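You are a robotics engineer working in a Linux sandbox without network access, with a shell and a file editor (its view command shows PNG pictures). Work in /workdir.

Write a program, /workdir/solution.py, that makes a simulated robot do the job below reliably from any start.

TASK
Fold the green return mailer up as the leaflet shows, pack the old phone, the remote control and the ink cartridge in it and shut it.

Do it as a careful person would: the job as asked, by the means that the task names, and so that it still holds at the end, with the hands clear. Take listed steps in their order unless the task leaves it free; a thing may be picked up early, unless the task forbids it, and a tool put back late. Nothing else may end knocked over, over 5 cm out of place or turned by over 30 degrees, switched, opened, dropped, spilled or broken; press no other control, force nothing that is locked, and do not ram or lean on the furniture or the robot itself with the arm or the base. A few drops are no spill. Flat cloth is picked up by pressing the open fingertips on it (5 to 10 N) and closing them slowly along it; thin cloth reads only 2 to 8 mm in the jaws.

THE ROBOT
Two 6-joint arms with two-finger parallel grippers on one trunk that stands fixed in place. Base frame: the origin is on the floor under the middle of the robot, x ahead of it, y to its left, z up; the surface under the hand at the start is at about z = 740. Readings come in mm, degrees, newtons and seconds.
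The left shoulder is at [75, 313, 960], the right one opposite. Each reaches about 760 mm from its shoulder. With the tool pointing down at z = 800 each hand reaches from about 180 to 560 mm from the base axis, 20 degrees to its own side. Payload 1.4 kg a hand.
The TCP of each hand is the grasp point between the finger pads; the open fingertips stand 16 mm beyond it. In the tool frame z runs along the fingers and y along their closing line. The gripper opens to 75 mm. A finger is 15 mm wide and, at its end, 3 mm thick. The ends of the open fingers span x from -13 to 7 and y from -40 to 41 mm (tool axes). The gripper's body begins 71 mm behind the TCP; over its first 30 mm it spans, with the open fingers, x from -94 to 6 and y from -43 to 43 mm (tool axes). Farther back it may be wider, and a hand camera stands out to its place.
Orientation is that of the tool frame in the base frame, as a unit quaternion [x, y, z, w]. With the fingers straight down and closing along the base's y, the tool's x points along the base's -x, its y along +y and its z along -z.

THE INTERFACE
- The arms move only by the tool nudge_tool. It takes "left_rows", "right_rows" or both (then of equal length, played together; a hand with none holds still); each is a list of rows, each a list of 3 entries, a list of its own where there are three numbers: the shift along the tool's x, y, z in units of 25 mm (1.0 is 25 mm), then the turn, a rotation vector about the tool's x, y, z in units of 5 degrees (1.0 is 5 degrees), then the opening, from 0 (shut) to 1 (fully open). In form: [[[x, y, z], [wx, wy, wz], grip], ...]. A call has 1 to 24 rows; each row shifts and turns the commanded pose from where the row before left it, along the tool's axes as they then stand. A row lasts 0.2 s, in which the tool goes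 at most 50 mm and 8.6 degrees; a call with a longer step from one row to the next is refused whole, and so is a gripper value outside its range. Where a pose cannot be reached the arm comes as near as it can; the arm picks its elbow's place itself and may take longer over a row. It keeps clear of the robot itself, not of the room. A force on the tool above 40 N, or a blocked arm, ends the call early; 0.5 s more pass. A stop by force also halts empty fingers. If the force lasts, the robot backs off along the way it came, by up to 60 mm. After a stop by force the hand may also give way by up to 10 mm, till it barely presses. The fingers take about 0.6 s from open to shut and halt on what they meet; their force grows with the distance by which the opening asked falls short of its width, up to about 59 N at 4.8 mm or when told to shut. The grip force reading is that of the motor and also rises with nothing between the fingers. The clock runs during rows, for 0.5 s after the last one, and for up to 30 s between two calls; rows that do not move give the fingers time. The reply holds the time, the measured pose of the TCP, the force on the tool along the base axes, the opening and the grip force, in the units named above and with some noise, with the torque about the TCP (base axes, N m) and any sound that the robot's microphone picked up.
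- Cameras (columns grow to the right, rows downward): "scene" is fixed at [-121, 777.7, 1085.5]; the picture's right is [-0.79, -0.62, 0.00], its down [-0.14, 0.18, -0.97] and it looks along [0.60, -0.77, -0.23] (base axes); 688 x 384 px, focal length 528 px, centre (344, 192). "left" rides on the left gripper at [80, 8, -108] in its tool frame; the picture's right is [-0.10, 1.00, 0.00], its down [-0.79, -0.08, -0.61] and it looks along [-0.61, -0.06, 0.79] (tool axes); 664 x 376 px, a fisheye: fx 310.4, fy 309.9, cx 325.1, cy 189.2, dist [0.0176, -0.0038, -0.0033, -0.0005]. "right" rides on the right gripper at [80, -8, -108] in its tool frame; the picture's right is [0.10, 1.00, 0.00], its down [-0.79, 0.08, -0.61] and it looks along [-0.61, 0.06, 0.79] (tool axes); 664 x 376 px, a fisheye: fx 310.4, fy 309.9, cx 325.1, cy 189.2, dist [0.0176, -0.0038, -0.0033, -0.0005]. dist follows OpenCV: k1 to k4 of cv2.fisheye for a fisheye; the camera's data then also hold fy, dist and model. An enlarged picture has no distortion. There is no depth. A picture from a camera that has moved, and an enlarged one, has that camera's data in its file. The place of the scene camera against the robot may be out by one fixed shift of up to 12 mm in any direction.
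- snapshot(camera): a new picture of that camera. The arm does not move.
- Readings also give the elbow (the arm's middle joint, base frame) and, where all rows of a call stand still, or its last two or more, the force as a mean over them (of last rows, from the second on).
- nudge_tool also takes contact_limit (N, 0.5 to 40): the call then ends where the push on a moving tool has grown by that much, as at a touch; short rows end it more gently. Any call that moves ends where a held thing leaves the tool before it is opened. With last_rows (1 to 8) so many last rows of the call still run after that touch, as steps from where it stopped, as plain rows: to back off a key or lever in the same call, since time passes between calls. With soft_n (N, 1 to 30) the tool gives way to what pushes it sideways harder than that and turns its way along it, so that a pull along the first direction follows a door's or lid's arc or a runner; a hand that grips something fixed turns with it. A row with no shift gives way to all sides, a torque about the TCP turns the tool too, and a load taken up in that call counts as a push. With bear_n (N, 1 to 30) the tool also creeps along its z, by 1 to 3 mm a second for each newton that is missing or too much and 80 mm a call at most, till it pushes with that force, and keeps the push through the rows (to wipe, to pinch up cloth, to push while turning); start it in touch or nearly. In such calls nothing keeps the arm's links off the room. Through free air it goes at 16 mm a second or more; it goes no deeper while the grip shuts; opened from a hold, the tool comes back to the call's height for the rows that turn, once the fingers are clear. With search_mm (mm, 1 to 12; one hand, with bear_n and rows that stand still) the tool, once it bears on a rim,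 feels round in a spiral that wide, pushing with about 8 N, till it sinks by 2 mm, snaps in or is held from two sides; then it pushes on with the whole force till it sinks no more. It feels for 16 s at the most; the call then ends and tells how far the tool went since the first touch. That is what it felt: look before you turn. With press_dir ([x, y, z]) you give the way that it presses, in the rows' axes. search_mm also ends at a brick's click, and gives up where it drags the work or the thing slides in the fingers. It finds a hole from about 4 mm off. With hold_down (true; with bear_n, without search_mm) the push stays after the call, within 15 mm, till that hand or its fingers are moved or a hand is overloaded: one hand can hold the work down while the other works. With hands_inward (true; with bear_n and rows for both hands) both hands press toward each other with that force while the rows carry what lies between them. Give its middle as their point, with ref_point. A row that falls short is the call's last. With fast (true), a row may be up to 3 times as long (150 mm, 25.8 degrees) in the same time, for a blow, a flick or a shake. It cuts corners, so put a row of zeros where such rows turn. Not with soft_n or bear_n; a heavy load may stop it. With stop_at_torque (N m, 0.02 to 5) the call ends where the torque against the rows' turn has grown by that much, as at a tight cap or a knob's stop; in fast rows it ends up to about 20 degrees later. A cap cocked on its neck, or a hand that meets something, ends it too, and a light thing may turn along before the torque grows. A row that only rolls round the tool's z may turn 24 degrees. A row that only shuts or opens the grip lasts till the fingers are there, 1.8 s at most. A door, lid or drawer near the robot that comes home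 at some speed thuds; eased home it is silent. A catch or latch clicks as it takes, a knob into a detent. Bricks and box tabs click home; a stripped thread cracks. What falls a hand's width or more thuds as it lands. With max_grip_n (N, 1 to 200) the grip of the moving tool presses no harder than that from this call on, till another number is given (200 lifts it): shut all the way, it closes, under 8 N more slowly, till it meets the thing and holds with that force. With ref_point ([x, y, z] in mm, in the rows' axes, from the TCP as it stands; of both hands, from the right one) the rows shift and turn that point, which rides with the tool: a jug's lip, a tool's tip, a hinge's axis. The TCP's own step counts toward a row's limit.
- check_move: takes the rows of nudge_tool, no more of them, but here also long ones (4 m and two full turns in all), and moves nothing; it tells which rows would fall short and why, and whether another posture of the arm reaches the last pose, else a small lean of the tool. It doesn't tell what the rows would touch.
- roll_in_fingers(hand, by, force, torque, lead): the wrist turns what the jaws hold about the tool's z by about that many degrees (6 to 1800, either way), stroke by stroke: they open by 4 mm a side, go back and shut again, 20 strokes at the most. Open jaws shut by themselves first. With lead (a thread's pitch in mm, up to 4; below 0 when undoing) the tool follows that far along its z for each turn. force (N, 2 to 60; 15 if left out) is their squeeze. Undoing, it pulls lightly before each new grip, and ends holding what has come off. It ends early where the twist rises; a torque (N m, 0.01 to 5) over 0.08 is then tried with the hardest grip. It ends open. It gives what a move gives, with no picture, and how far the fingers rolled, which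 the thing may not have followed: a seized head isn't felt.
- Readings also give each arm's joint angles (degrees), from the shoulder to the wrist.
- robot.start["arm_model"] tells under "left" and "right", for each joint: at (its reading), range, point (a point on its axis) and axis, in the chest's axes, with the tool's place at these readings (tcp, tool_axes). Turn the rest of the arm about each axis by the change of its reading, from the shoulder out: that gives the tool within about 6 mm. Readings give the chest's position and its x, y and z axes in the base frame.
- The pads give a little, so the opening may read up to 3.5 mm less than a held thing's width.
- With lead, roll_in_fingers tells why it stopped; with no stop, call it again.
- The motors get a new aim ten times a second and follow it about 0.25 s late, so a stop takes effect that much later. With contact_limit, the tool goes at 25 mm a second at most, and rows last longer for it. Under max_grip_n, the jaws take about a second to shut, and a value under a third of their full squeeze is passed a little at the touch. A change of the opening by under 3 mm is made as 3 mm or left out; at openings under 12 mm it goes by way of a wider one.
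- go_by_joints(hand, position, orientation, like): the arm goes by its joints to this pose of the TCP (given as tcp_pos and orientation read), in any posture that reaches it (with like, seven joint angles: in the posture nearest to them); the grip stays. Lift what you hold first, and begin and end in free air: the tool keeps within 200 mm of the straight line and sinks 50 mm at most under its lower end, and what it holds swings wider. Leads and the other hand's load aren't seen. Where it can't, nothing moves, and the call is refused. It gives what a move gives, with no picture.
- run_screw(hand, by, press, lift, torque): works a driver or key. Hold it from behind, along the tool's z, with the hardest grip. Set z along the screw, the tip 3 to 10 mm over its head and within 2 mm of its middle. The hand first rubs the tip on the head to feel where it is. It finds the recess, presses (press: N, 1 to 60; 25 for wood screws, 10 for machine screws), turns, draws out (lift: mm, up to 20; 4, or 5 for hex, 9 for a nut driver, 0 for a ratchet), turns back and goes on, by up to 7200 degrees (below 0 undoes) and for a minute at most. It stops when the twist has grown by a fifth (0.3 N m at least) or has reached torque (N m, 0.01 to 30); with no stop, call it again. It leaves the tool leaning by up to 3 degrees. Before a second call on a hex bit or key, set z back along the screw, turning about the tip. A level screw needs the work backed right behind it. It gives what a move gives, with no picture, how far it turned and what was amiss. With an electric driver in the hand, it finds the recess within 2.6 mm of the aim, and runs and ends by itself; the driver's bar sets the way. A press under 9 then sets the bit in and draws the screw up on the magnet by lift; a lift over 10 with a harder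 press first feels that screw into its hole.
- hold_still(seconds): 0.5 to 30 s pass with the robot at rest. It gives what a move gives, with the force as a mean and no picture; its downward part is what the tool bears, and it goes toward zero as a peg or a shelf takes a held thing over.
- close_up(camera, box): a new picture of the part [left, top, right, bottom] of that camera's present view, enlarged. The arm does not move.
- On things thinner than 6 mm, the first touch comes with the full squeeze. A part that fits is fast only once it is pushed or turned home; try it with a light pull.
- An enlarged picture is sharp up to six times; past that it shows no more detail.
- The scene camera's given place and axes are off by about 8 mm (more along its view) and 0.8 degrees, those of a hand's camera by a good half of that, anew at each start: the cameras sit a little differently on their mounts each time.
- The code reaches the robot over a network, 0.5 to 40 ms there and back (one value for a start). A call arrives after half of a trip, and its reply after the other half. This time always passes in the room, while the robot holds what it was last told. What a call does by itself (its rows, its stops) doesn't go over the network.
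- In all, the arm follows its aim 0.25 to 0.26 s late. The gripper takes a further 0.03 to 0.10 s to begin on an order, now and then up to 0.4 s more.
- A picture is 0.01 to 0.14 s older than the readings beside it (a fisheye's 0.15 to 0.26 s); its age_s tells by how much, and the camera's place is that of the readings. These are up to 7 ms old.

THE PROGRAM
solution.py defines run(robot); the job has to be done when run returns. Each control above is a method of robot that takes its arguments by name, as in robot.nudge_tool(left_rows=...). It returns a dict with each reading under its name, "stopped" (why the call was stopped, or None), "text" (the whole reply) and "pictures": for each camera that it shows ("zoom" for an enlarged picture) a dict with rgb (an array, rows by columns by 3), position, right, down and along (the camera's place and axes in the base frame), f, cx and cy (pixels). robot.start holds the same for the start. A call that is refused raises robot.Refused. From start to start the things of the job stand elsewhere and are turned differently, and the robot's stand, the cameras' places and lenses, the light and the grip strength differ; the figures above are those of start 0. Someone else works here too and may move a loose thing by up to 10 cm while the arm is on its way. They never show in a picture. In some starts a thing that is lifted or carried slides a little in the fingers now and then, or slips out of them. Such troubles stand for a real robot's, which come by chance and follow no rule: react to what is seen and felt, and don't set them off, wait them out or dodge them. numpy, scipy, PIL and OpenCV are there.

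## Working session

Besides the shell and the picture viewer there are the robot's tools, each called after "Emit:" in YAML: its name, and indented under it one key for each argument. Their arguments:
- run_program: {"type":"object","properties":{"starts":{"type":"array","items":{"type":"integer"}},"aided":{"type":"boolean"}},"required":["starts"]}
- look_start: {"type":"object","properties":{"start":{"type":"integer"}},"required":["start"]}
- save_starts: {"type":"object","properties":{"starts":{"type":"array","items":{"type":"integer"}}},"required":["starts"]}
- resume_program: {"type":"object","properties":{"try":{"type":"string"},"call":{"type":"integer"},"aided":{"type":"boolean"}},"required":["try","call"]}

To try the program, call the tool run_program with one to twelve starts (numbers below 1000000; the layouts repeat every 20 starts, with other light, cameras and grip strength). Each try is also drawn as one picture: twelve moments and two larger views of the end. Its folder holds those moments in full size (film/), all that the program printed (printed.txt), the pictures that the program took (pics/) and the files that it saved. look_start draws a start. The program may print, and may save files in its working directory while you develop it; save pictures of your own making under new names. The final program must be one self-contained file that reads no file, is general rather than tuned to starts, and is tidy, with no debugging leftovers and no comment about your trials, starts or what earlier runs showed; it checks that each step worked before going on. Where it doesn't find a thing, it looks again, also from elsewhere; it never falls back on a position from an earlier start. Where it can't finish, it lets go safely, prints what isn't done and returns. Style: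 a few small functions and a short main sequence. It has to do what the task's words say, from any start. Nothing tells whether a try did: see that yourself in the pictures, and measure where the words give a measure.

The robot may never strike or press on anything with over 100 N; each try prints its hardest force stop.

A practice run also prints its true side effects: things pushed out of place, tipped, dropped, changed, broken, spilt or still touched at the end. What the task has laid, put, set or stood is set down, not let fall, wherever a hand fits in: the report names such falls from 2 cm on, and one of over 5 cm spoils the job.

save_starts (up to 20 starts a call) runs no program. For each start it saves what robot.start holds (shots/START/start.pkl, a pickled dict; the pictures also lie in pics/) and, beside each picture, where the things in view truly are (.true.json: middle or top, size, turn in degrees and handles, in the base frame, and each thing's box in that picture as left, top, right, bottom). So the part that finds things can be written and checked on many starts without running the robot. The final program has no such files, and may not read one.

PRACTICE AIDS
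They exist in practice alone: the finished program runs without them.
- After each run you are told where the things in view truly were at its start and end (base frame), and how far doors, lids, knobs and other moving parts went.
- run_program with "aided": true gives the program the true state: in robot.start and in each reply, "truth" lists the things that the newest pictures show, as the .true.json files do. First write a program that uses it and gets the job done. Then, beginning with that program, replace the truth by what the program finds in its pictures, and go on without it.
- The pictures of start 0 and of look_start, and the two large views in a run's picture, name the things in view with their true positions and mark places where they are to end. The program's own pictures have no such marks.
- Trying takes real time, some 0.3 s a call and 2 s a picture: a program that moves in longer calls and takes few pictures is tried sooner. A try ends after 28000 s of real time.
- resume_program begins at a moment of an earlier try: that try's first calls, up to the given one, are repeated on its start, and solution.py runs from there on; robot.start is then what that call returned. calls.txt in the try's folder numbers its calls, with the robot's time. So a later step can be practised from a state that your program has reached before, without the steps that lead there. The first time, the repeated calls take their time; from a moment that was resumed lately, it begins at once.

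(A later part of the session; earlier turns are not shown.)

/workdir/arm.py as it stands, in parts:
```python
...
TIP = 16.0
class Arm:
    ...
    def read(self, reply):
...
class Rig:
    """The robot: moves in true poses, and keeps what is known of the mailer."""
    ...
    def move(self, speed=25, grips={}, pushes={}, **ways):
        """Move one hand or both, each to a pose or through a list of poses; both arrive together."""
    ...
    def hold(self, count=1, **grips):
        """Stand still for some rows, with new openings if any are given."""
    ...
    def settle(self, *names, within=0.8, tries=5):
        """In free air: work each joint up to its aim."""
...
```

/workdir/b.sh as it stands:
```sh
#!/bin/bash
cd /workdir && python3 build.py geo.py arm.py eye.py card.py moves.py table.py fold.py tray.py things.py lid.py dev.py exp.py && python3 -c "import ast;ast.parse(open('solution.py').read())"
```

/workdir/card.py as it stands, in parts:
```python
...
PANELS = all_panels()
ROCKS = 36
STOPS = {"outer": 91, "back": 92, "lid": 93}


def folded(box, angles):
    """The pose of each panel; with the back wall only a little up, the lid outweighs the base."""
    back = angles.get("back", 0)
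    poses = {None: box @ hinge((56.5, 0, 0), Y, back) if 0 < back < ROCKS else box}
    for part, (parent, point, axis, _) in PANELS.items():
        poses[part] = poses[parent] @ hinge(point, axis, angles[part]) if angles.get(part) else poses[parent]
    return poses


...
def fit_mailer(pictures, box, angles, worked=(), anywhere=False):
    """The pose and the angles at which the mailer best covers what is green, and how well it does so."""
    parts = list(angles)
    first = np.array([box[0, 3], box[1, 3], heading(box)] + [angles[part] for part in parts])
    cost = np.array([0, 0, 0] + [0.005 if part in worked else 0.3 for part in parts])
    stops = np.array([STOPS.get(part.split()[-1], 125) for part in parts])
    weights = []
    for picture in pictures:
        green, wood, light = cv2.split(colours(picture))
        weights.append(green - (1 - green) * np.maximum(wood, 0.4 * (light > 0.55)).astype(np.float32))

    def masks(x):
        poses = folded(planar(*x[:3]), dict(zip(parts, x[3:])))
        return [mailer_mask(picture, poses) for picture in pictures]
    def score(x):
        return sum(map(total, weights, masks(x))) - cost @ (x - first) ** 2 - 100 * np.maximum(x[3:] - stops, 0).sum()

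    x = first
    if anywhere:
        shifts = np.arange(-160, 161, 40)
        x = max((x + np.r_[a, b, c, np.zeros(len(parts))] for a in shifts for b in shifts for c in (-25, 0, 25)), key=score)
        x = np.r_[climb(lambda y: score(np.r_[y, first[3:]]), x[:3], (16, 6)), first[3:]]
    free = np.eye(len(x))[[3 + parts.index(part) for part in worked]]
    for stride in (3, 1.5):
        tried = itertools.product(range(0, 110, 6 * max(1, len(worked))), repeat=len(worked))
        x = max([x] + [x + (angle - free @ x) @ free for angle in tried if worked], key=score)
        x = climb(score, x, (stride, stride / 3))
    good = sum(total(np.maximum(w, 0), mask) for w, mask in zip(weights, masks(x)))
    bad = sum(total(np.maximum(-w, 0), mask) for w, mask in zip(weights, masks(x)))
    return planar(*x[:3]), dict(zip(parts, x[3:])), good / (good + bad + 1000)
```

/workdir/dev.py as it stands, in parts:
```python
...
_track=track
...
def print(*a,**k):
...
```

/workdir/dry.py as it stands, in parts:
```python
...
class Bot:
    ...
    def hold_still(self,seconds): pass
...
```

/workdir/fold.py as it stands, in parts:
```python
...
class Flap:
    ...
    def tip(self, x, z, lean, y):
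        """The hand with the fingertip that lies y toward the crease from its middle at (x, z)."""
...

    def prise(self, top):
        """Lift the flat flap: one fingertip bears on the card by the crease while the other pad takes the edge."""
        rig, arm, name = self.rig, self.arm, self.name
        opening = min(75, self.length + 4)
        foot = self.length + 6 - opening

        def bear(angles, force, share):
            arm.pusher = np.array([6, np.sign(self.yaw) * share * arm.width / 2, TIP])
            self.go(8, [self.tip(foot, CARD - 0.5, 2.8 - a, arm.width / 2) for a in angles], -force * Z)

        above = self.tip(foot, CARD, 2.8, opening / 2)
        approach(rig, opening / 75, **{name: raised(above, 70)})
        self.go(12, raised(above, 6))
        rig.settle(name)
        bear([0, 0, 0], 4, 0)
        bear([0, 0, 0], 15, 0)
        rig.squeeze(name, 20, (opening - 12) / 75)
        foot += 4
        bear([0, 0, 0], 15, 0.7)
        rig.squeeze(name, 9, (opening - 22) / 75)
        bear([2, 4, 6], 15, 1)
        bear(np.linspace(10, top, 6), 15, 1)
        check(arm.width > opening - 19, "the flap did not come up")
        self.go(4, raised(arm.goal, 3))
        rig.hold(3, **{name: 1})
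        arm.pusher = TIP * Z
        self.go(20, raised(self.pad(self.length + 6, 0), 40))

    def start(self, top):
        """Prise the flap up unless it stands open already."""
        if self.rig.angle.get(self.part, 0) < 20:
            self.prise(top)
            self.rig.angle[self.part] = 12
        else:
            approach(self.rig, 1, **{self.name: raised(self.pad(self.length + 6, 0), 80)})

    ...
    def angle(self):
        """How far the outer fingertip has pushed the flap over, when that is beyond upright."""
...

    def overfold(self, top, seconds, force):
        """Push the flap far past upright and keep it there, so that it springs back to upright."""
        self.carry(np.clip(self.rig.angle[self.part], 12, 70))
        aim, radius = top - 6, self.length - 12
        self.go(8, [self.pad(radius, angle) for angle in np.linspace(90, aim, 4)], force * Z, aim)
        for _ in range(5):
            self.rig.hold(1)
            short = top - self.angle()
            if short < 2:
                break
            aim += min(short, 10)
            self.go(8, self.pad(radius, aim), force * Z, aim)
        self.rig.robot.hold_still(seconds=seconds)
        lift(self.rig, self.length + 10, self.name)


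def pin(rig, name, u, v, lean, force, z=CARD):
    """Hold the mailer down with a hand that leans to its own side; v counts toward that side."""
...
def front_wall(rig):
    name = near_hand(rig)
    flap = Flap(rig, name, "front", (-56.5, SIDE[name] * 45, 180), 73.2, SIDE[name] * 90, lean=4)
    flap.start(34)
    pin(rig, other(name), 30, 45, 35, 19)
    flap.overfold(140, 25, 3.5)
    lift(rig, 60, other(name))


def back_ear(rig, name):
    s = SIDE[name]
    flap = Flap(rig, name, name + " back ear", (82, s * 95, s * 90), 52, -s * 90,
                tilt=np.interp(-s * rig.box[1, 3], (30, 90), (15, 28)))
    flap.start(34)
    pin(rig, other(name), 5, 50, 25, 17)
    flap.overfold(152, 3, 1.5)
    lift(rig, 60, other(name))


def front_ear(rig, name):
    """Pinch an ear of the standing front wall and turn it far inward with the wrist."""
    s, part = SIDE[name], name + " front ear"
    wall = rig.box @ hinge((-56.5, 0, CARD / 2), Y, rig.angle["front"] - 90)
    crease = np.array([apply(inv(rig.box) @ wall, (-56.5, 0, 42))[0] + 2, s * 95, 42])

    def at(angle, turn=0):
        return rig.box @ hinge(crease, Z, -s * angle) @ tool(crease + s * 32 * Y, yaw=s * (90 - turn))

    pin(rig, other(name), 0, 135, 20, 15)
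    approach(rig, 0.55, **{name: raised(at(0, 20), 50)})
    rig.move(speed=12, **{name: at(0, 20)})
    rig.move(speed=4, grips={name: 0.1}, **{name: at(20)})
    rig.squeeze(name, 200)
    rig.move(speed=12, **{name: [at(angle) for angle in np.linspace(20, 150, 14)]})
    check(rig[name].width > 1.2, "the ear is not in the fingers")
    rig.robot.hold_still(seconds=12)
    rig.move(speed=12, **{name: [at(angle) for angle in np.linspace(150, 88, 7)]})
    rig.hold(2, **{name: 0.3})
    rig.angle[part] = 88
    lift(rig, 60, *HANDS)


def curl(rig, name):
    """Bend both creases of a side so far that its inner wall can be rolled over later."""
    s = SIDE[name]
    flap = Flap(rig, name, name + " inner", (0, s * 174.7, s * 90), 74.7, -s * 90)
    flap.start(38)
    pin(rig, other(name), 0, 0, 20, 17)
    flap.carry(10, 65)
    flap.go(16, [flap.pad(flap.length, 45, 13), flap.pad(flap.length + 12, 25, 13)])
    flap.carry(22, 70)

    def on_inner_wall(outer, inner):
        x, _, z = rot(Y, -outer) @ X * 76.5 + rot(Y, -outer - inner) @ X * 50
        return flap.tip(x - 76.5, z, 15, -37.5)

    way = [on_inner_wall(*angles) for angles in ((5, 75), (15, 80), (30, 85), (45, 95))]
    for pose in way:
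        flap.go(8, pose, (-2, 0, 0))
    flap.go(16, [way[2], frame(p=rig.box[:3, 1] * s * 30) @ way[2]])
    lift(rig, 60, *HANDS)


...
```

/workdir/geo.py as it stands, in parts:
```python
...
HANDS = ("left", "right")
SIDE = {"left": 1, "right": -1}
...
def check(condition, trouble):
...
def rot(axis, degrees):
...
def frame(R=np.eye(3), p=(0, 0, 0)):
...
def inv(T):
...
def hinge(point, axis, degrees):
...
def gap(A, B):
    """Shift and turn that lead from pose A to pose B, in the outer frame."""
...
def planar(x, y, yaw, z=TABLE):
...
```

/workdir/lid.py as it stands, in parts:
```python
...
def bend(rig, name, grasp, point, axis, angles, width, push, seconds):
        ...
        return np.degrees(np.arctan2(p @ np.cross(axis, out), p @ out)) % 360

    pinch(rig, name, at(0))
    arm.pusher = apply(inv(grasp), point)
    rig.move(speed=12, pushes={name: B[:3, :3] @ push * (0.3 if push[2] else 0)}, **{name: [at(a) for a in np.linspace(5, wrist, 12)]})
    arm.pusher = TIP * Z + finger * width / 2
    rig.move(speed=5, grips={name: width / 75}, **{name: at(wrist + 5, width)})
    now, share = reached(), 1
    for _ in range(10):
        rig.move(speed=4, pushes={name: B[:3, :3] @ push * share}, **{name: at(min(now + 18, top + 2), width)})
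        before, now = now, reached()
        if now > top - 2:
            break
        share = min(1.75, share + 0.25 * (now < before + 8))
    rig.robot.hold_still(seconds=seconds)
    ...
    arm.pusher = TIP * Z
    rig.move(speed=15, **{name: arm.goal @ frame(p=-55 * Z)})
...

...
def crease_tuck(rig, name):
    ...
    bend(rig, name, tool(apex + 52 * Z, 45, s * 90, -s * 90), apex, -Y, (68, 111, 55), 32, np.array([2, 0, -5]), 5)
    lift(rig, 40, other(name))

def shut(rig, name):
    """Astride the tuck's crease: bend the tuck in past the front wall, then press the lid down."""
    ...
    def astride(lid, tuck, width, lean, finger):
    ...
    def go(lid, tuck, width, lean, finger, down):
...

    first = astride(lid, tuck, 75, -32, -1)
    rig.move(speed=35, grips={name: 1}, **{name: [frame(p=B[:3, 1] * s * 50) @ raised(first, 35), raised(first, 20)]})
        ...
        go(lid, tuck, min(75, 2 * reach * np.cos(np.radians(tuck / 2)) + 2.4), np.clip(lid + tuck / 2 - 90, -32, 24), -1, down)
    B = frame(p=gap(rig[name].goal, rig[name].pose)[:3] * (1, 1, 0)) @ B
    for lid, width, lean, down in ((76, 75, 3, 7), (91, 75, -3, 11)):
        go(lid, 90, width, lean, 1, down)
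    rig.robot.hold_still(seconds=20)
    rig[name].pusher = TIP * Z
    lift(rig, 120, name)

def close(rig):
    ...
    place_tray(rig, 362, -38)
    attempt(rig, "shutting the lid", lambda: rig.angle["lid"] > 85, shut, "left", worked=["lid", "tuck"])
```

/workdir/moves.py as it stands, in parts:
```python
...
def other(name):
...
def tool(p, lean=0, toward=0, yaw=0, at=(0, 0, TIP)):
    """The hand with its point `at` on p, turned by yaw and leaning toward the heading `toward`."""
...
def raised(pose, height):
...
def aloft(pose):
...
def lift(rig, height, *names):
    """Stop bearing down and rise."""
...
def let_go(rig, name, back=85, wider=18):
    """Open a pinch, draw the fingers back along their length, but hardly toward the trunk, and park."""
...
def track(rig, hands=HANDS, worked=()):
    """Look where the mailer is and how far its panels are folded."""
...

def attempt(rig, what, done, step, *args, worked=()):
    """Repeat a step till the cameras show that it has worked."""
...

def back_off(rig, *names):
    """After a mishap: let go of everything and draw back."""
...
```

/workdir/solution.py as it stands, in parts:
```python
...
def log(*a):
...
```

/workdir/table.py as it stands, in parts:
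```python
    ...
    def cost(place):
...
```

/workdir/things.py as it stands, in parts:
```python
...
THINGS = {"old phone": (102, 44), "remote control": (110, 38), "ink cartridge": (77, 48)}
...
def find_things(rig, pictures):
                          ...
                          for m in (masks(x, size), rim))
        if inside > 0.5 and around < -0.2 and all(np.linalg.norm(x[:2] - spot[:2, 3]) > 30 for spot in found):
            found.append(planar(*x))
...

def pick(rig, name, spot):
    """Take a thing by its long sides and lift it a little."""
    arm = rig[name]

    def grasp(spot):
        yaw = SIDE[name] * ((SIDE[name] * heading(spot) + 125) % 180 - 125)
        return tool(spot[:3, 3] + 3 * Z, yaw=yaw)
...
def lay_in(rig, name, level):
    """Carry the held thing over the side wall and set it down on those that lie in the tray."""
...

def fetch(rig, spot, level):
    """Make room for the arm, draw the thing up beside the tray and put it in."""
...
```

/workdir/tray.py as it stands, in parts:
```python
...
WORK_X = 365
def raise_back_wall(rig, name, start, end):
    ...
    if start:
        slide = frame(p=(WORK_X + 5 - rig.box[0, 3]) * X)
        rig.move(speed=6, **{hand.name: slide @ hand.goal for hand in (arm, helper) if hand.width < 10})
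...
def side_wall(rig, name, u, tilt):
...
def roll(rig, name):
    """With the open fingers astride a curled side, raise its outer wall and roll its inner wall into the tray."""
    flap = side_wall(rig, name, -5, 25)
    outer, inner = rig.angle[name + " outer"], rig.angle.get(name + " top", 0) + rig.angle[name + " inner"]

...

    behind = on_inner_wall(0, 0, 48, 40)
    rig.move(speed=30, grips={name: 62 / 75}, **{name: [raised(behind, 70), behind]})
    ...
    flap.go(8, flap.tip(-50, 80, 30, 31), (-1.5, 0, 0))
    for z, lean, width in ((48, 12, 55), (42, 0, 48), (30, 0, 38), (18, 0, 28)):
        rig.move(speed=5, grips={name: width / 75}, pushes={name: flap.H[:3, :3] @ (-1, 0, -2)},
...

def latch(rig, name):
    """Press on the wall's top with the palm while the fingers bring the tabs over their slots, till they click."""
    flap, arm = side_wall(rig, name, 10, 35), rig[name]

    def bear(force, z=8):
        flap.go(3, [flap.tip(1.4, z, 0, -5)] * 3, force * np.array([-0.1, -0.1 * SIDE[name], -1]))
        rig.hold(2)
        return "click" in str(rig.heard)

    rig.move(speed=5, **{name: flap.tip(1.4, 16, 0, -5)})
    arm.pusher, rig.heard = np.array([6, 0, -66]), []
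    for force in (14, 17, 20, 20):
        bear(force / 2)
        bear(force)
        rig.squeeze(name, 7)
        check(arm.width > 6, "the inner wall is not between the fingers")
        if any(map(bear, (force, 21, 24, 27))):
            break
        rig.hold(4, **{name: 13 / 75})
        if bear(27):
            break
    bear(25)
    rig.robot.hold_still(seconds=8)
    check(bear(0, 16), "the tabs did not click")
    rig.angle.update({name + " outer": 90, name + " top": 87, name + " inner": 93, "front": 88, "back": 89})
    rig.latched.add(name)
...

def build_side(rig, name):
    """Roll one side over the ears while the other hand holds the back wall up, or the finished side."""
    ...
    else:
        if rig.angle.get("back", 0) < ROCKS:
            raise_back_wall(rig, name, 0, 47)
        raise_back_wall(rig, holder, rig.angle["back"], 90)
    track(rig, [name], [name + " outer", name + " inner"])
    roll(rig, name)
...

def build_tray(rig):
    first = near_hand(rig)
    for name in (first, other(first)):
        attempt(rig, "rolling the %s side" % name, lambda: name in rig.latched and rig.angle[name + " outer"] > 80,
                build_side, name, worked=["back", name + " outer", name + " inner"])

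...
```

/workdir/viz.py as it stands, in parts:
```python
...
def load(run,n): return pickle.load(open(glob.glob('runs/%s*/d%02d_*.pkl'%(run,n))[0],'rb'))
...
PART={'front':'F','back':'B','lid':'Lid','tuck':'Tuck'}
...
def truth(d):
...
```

View /workdir/v/a.png

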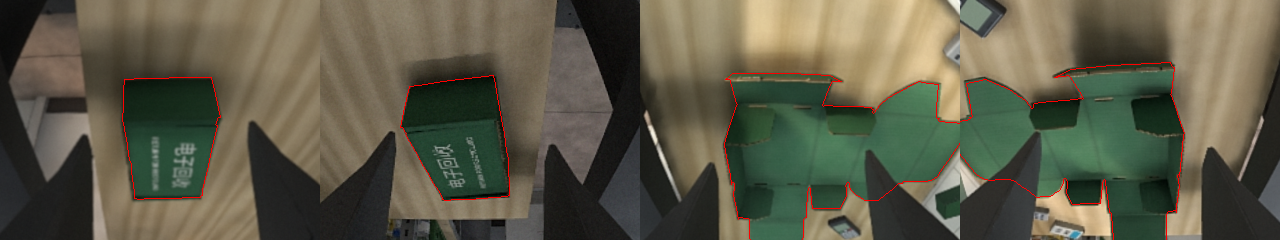

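```bash
cd /workdir && python3 - <<'E'
def sub(f,*pairs):
    s=open(f).read()
    for a,b in pairs:
        if isinstance(a,tuple): a=s[s.index(a[0]):s.index(a[1]) if a[1] else None]
        assert a in s,(f,a[:60]);s=s.replace(a,b)
    open(f,'w').write(s)
import inspect
open('ed.py','w').write('''def sub(f,*pairs):
    s=open(f).read()
    for a,b in pairs:
        if isinstance(a,tuple): a=s[s.index(a[0]):s.index(a[1],s.index(a[0])) if a[1] else None]
        assert a in s,(f,a[:60]);s=s.replace(a,b)
    open(f,'w').write(s)
''')
from ed import sub
sub('card.py',
 ("ROCKS = 36\n",""),
 (("def folded(","    for part, (parent, point, axis, _) in PANELS"),'''def folded(box, angles):
    """The pose of each panel; a back wall's angle below 0 means that it lies flat and the base has rocked up."""
    back = angles.get("back", 0)
    poses, angles = {None: box @ hinge((56.5, 0, 0), Y, max(-back, 0))}, dict(angles, back=abs(back))
'''),
 ("    cost = np.array([0, 0, 0] + [0.005 if part in worked else 0.3 for part in parts])\n","    doubt = np.array([part in worked for part in parts], float)\n"),
 ("        return sum(map(total, weights, masks(x))) - cost @ (x - first) ** 2 - 100 * np.maximum(x[3:] - stops, 0).sum()\n",
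  "        off = (x - first)[3:] ** 2\n        cost = 0.5 * off / (1 + doubt * off / 300) + 100 * np.maximum(x[3:] - stops, 0)\n        return sum(map(total, weights, masks(x))) - cost.sum()\n"),
 ("itertools.product(range(0, 110, 6 * max(1, len(worked))), repeat=len(worked))","itertools.product(*[range(-48 * (part == \"back\"), 110, 6 * len(worked)) for part in worked])"))
sub('fold.py',
 ("def prise(self, top):","def prise(self, top, squeeze):"),
 ("rig.squeeze(name, 9, (opening - 22) / 75)","rig.squeeze(name, squeeze, (opening - 28) / 75)"),
 ("check(arm.width > opening - 19,","check(arm.width > opening - 24,"),
 ("def start(self, top):","def start(self, top, squeeze):"),("self.prise(top)","self.prise(top, squeeze)"),
 ("    flap.start(34)\n    pin(rig, other(name), 30","    flap.start(34, 13)\n    pin(rig, other(name), 30"),
 ("flap.start(34)","flap.start(34, 8)"),("flap.start(38)","flap.start(38, 9)"),
 ("        lift(self.rig, self.length + 10, self.name)\n","        self.rig.angle[self.part] = rest\n        lift(self.rig, self.length + 10, self.name)\n"),
 ("def overfold(self, top, seconds, force):","def overfold(self, top, seconds, force, rest):"),
 ("flap.overfold(140, 25, 3.5)","flap.overfold(140, 25, 3.5, 83)"),("flap.overfold(152, 3, 1.5)","flap.overfold(152, 3, 1.5, 89)"),
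 ("    lift(rig, 60, *HANDS)\n\n\ndef crease_flaps","    rig.angle.update({name + \" outer\": 26, name + \" inner\": 32})\n    lift(rig, 60, *HANDS)\n\n\ndef crease_flaps"))
sub('tray.py',
 ("slide = frame(p=(WORK_X + 5 - rig.box[0, 3]) * X)","slide = planar(WORK_X + 5, rig.box[1, 3], 0) @ inv(rig.box)"),
 (("    outer, inner = rig.angle[name","    behind = "),'''    outer = rig.angle[name + " outer"]
    slope = min(outer + rig.angle.get(name + " top", 0) + rig.angle[name + " inner"], 160)

    def on_inner_wall(first, second, lean, off=0):
        first = max(first, outer)
        x, _, z = rot(Y, -first) @ X * 76.5 + rot(Y, -max(first + second, slope)) @ X * 42
        return flap.tip(x + off, z, lean, 31)

'''),
 ("    for z, lean, width in ((48, 12, 55)","    rig.angle.update({name + \" outer\": 50, name + \" top\": 36, name + \" inner\": 74})\n    for z, lean, width in ((48, 12, 55)"),
 (("def latch(","    rig.angle.update({name + \" outer\": 90"),'''def latch(rig, name):
    """Bring the tabs over their slots with the fingers and press on the wall's top with the palm till they click."""
    flap, arm = side_wall(rig, name, 10, 35), rig[name]

    def bear(force, z=8):
        flap.go(3, [flap.tip(1.4, z, 0, -5)] * 3, force * np.array([-0.1, -0.1 * SIDE[name], -1]))
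        rig.hold(2)

    arm.pusher, rig.heard = np.array([6, 0, -66]), []
    for squeeze, limit in ((4, 30), (7, 31), (4, 32), (14, 33)):
        bear(0, 16)
        rig.squeeze(name, squeeze)
        check(arm.width > 6, "the inner wall is not between the fingers")
        for force in (6, 12, 16, 19, 22, 24, 26, 28):
            bear(force)
            if np.linalg.norm(arm.force) > limit:
                break
        rig.hold(20, **{name: 13 / 75})
        if "click" in str(rig.heard):
            break
    rig.robot.hold_still(seconds=6)
    bear(0, 16)
    check("click" in str(rig.heard), "the tabs did not click")
'''),
 ("< ROCKS:","< 30:"),
 (("    track(rig, [name], [name","def build_tray"),'''    attempt(rig, "rolling the %s side" % name, lambda: name in rig.latched, roll_and_latch, name, hands=[name],
            worked=[name + " outer", name + " inner"])
    let_go(rig, holder)


'''),
 ("def build_side(",'''def roll_and_latch(rig, name):
    track(rig, [name], [name + " outer", name + " inner"])
    roll(rig, name)
    latch(rig, name)


def build_side('''),
 ('attempt(rig, "rolling the %s side" % name, lambda: name in rig.latched and rig.angle[name + " outer"] > 80,\n                build_side, name, worked=["back", name + " outer", name + " inner"])',
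  'attempt(rig, "building the %s side" % name, lambda: name in rig.latched, build_side, name, worked=["back", name + " outer"])'))
sub('moves.py',
 (("def attempt(","def back_off"),'''def attempt(rig, what, done, step, *args, hands=HANDS, worked=()):
    """Repeat a step till it has worked, with a look at the mailer after each go."""
    for _ in range(4):
        if done():
            return
        try:
            step(rig, *args)
        except (Failed, rig.robot.Refused) as trouble:
            print("%s: %s" % (what, trouble))
            back_off(rig, *sorted(hands, key=lambda name: name not in what))
        track(rig, hands, worked)
    check(done(), what)


'''))
sub('things.py',
 ("        if inside > 0.5 and around < -0.2 and all(","        if inside > 0.5 and around < -0.2 and x[0] > 230 and all("),
 ("    for _ in range(10):\n        spots","    for _ in range(10):\n        if packed == len(THINGS):\n            return\n        spots"))
sub('lid.py',
 (("    first = astride(","    B = frame(p=gap"),'''    def lean(lid, tuck):
        return np.clip(lid + tuck / 2 - 90, -32, 24)

    inside = lid > 66 and tuck > 75
    first = astride(lid, 90, 75, 3, 1) if inside else astride(lid, tuck, 75, lean(lid, tuck), -1)
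    rig.move(speed=35, grips={name: 1}, **{name: [frame(p=B[:3, 1] * s * 50) @ raised(first, 35), raised(first, 20)]})
    rig.move(speed=15, **{name: raised(first, 5)})
    rig.settle(name, within=2, tries=2)
    if not inside:
        go(lid, tuck + 3, 75, lean(lid, tuck), -1, 2)
        way = [(lid + 6, 90), (lid + 12, 100)] if lid < 12 else [(lid + 2, 114)]
        way += [(a, b) for a, b in ((25, 106), (38, 114), (50, 118), (60, 118), (68, 114)) if a > way[-1][0]]
        for lid, tuck in way:
            go(lid, tuck, min(75, 2 * reach * np.cos(np.radians(tuck / 2)) + 2.4), lean(lid, tuck), -1, 3 + 0.5 * (lid > 20))
'''),
 ("    for lid, width, lean, down in ((76, 75, 3, 7), (91, 75, -3, 11)):\n        go(lid, 90, width, lean, 1, down)\n",
  "    go(max(lid, 76), 90, 75, 3, 1, 7)\n    go(91, 90, 75, -3, 1, 11)\n"),
 ("    rig[name].pusher = TIP * Z\n    lift(rig, 120, name)","    rig.angle.update(lid=91, tuck=88)\n    lift(rig, 120, name)"),
 ("    lift(rig, 40, other(name))","    rig.angle.update(lid=2, tuck=64)\n    lift(rig, 40, other(name))"))
E
python3 - <<'E'
from viz import *
import card
EXP={'front':83,'lid':None}
def ev2(runs):
  for r in runs:
    for f in sorted(glob.glob('runs/%s*/d*_track.pkl'%r)):
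        d=pickle.load(open(f,'rb'));w=d['worked']
        if not w: continue
        B,A=truth(d);box,ang=d['before']
        if 'back' in w and A['back']<80: w=['back',w[1]]
        elif 'back' in w or 'front' in w or 'ear' in w[0]: continue
        a0={k:A[k] for k in [*ang,*w]}
        for k in w:
            a0[k]={'outer':26 if A[k]<40 else 50,'inner':32 if A[k]<50 else 74,'wing':90,'lid':91 if A[k]>50 else 2,'tuck':88 if A['lid']>50 else 64,'back':87}[k.split()[-1]]
        if len(w)==2 and 'outer' in w[0] and A[w[0]]<40: continue
        b,a,q=fit_mailer(d['pics'][-len({p['hand'] for p in d['pics']}):],box,a0,w);e=gap(B,b)[[0,1,5]]
        print(f.split('/')[1][-2:],f[-12:-10],'e%.0f,%.0f,%.0f q%.2f'%(*e,q),' '.join('%s=%.0f/%.0f'%(PART[k],a[k],A[k]) for k in w),'tilt%.0f'%d['pics'][-1]['truth']['box'][4],end=' | ')
    print()
ev2(['074','075_start51','075_start52','075_start53','075_start56'])
E
```

```text
25 32 e4,-0,-0 q0.91 lw=89/91 tilt0 | 25 33 e2,-0,-0 q0.92 rw=88/93 tilt0 | 25 34 e3,0,-0 q0.92 Lid=1/2 Tuck=64/65 tilt0 | 25 36 e3,0,-0 q0.92 Lid=90/91 Tuck=88/88 tilt0 | 
51 40 e-1,-0,-0 q0.91 lw=90/93 tilt0 | 51 41 e-0,-2,-0 q0.92 rw=82/90 tilt0 | 51 42 e2,-2,-0 q0.93 Lid=0/2 Tuck=62/61 tilt0 | 51 44 e-1,-2,-1 q0.92 Lid=91/91 Tuck=88/88 tilt0 | 51 45 e-3,-2,0 q0.93 Lid=91/91 Tuck=88/88 tilt0 | 
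52 14 e8,10,-4 q0.86 B=-12/40 ro=64/51 tilt35 | 52 15 e1,-2,1 q0.92 ro=48/48 ri=78/73 tilt0 | 52 16 e3,-2,0 q0.94 B=44/44 ro=78/51 tilt0 | 52 17 e2,1,-0 q0.91 ro=48/51 ri=110/72 tilt0 | 52 18 e3,-0,0 q0.91 B=43/43 ro=44/74 tilt0 | 52 19 e-7,-13,-0 q0.96 B=-43/44 ro=40/42 tilt44 | 
53 36 e2,-1,-0 q0.92 lw=84/91 tilt0 | 53 37 e-0,-3,-1 q0.92 rw=88/92 tilt0 | 53 38 e1,-2,0 q0.92 Lid=0/2 Tuck=60/59 tilt0 | 53 40 e1,-2,0 q0.92 Lid=91/91 Tuck=88/88 tilt0 | 
56 13 e-6,-1,0 q0.94 B=-34/41 ro=90/51 tilt34 | 56 14 e4,-1,1 q0.94 ro=91/49 ri=74/73 tilt0 | 56 15 e-8,3,0 q0.93 B=-33/39 ro=90/51 tilt33 | 56 16 e0,-0,0 q0.95 ro=42/40 ri=74/74 tilt0 | 56 17 e-4,-5,2 q0.93 B=-32/40 ro=80/53 tilt33 | 56 18 e2,1,1 q0.98 B=44/43 ro=14/13 tilt0 | 
```

```bash
cd /workdir && python3 - <<'E'
from ed import sub
sub('things.py',
 ("def fetch(rig, spot, level):",'''def put_back(rig, name, beside):
    """Set a thing that is still in the fingers down on the table."""
    arm = rig[name]
    if arm.grip == 0 and arm.width > 30:
        rig.move(speed=15, **{name: [aloft(arm.goal), tool(beside + 150 * Z), tool(beside + 8 * Z)]})


def fetch(rig, spot, level):'''),
 ("    pick(rig, name, spot)\n    lay_in(rig, name, level)\n",'''    pick(rig, name, spot)
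    try:
        lay_in(rig, name, level)
    finally:
        put_back(rig, name, beside)
'''))
sub('lid.py',
 ('shut, "left", worked=["lid", "tuck"])','''shut, "left", worked=["lid", "tuck"])
    flaps = ["left wing", "right wing", "tuck"]
    track(rig, worked=flaps)
    check(all(rig.angle[part] > 60 for part in flaps), "a flap of the lid is not inside")'''))
E
cat > job.py <<'E'
from lid import *
# ------------------------------------------------------------------ the job

STAGES = {"laying out the blank": lay_out, "creasing its flaps": crease_flaps, "building the tray": build_tray,
          "packing the three things": pack, "shutting the mailer": close}


def run(robot):
    rig, to_do = Rig(robot), list(STAGES)
    try:
        while to_do:
            STAGES[to_do[0]](rig)
            to_do.pop(0)
        print("The mailer is folded, packed and shut.")
    except (Failed, robot.Refused) as trouble:
        back_off(rig, *HANDS)
        print("Stopped at: %s. Not done: %s." % (trouble, ", ".join(to_do)))
E
cat > f.sh <<'E'
#!/bin/bash
cd /workdir && python3 build.py geo.py arm.py eye.py card.py moves.py table.py fold.py tray.py things.py lid.py job.py && python3 -c "import ast;ast.parse(open('solution.py').read())"
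E
chmod +x f.sh
cat > s.sh <<'E'
#!/bin/bash
# only the troubles of the newest N tries
for d in $(ls -d /workdir/runs/* | tail -${1:-1}); do echo "== $(basename $d)"; grep '^##' $d/log.txt | cut -c4- | python3 -c "
import sys,re
last=''
for l in sys.stdin:
    l=l.rstrip().replace('crease_flaps','cf').replace('a move was cut short: ','')
    m=re.search(r' e(\S+),(\S+),(\S+) q(\S+)',l)
    if m and max(abs(float(m[1])),abs(float(m[2])))<5 and abs(float(m[3]))<2.5 and float(m[4])>=.9 and not last.startswith('SAY'):
        bad=[a for a in re.findall(r'(\w+)=(-?\d+)/(-?\d+)',l) if abs(int(a[1])-int(a[2]))>12]
        if not bad: last=l;t=l.split()[0];continue
    if l.startswith('things') and not last.startswith('SAY'):
        e=re.findall(r'e(-?\d+),(-?\d+),',l)
        if l.startswith('things 1') or all(abs(int(a))<25 and abs(int(b))<25 for a,b in e): last=l;continue
    if l.startswith('!'): continue
    if l.startswith('END'): l=re.sub(r'[\x27:,{}]','',l)
    print(l[:${2:-170}]);last=l
"; done
E
chmod +x s.sh; ./b.sh
```

```text
(no output)
```

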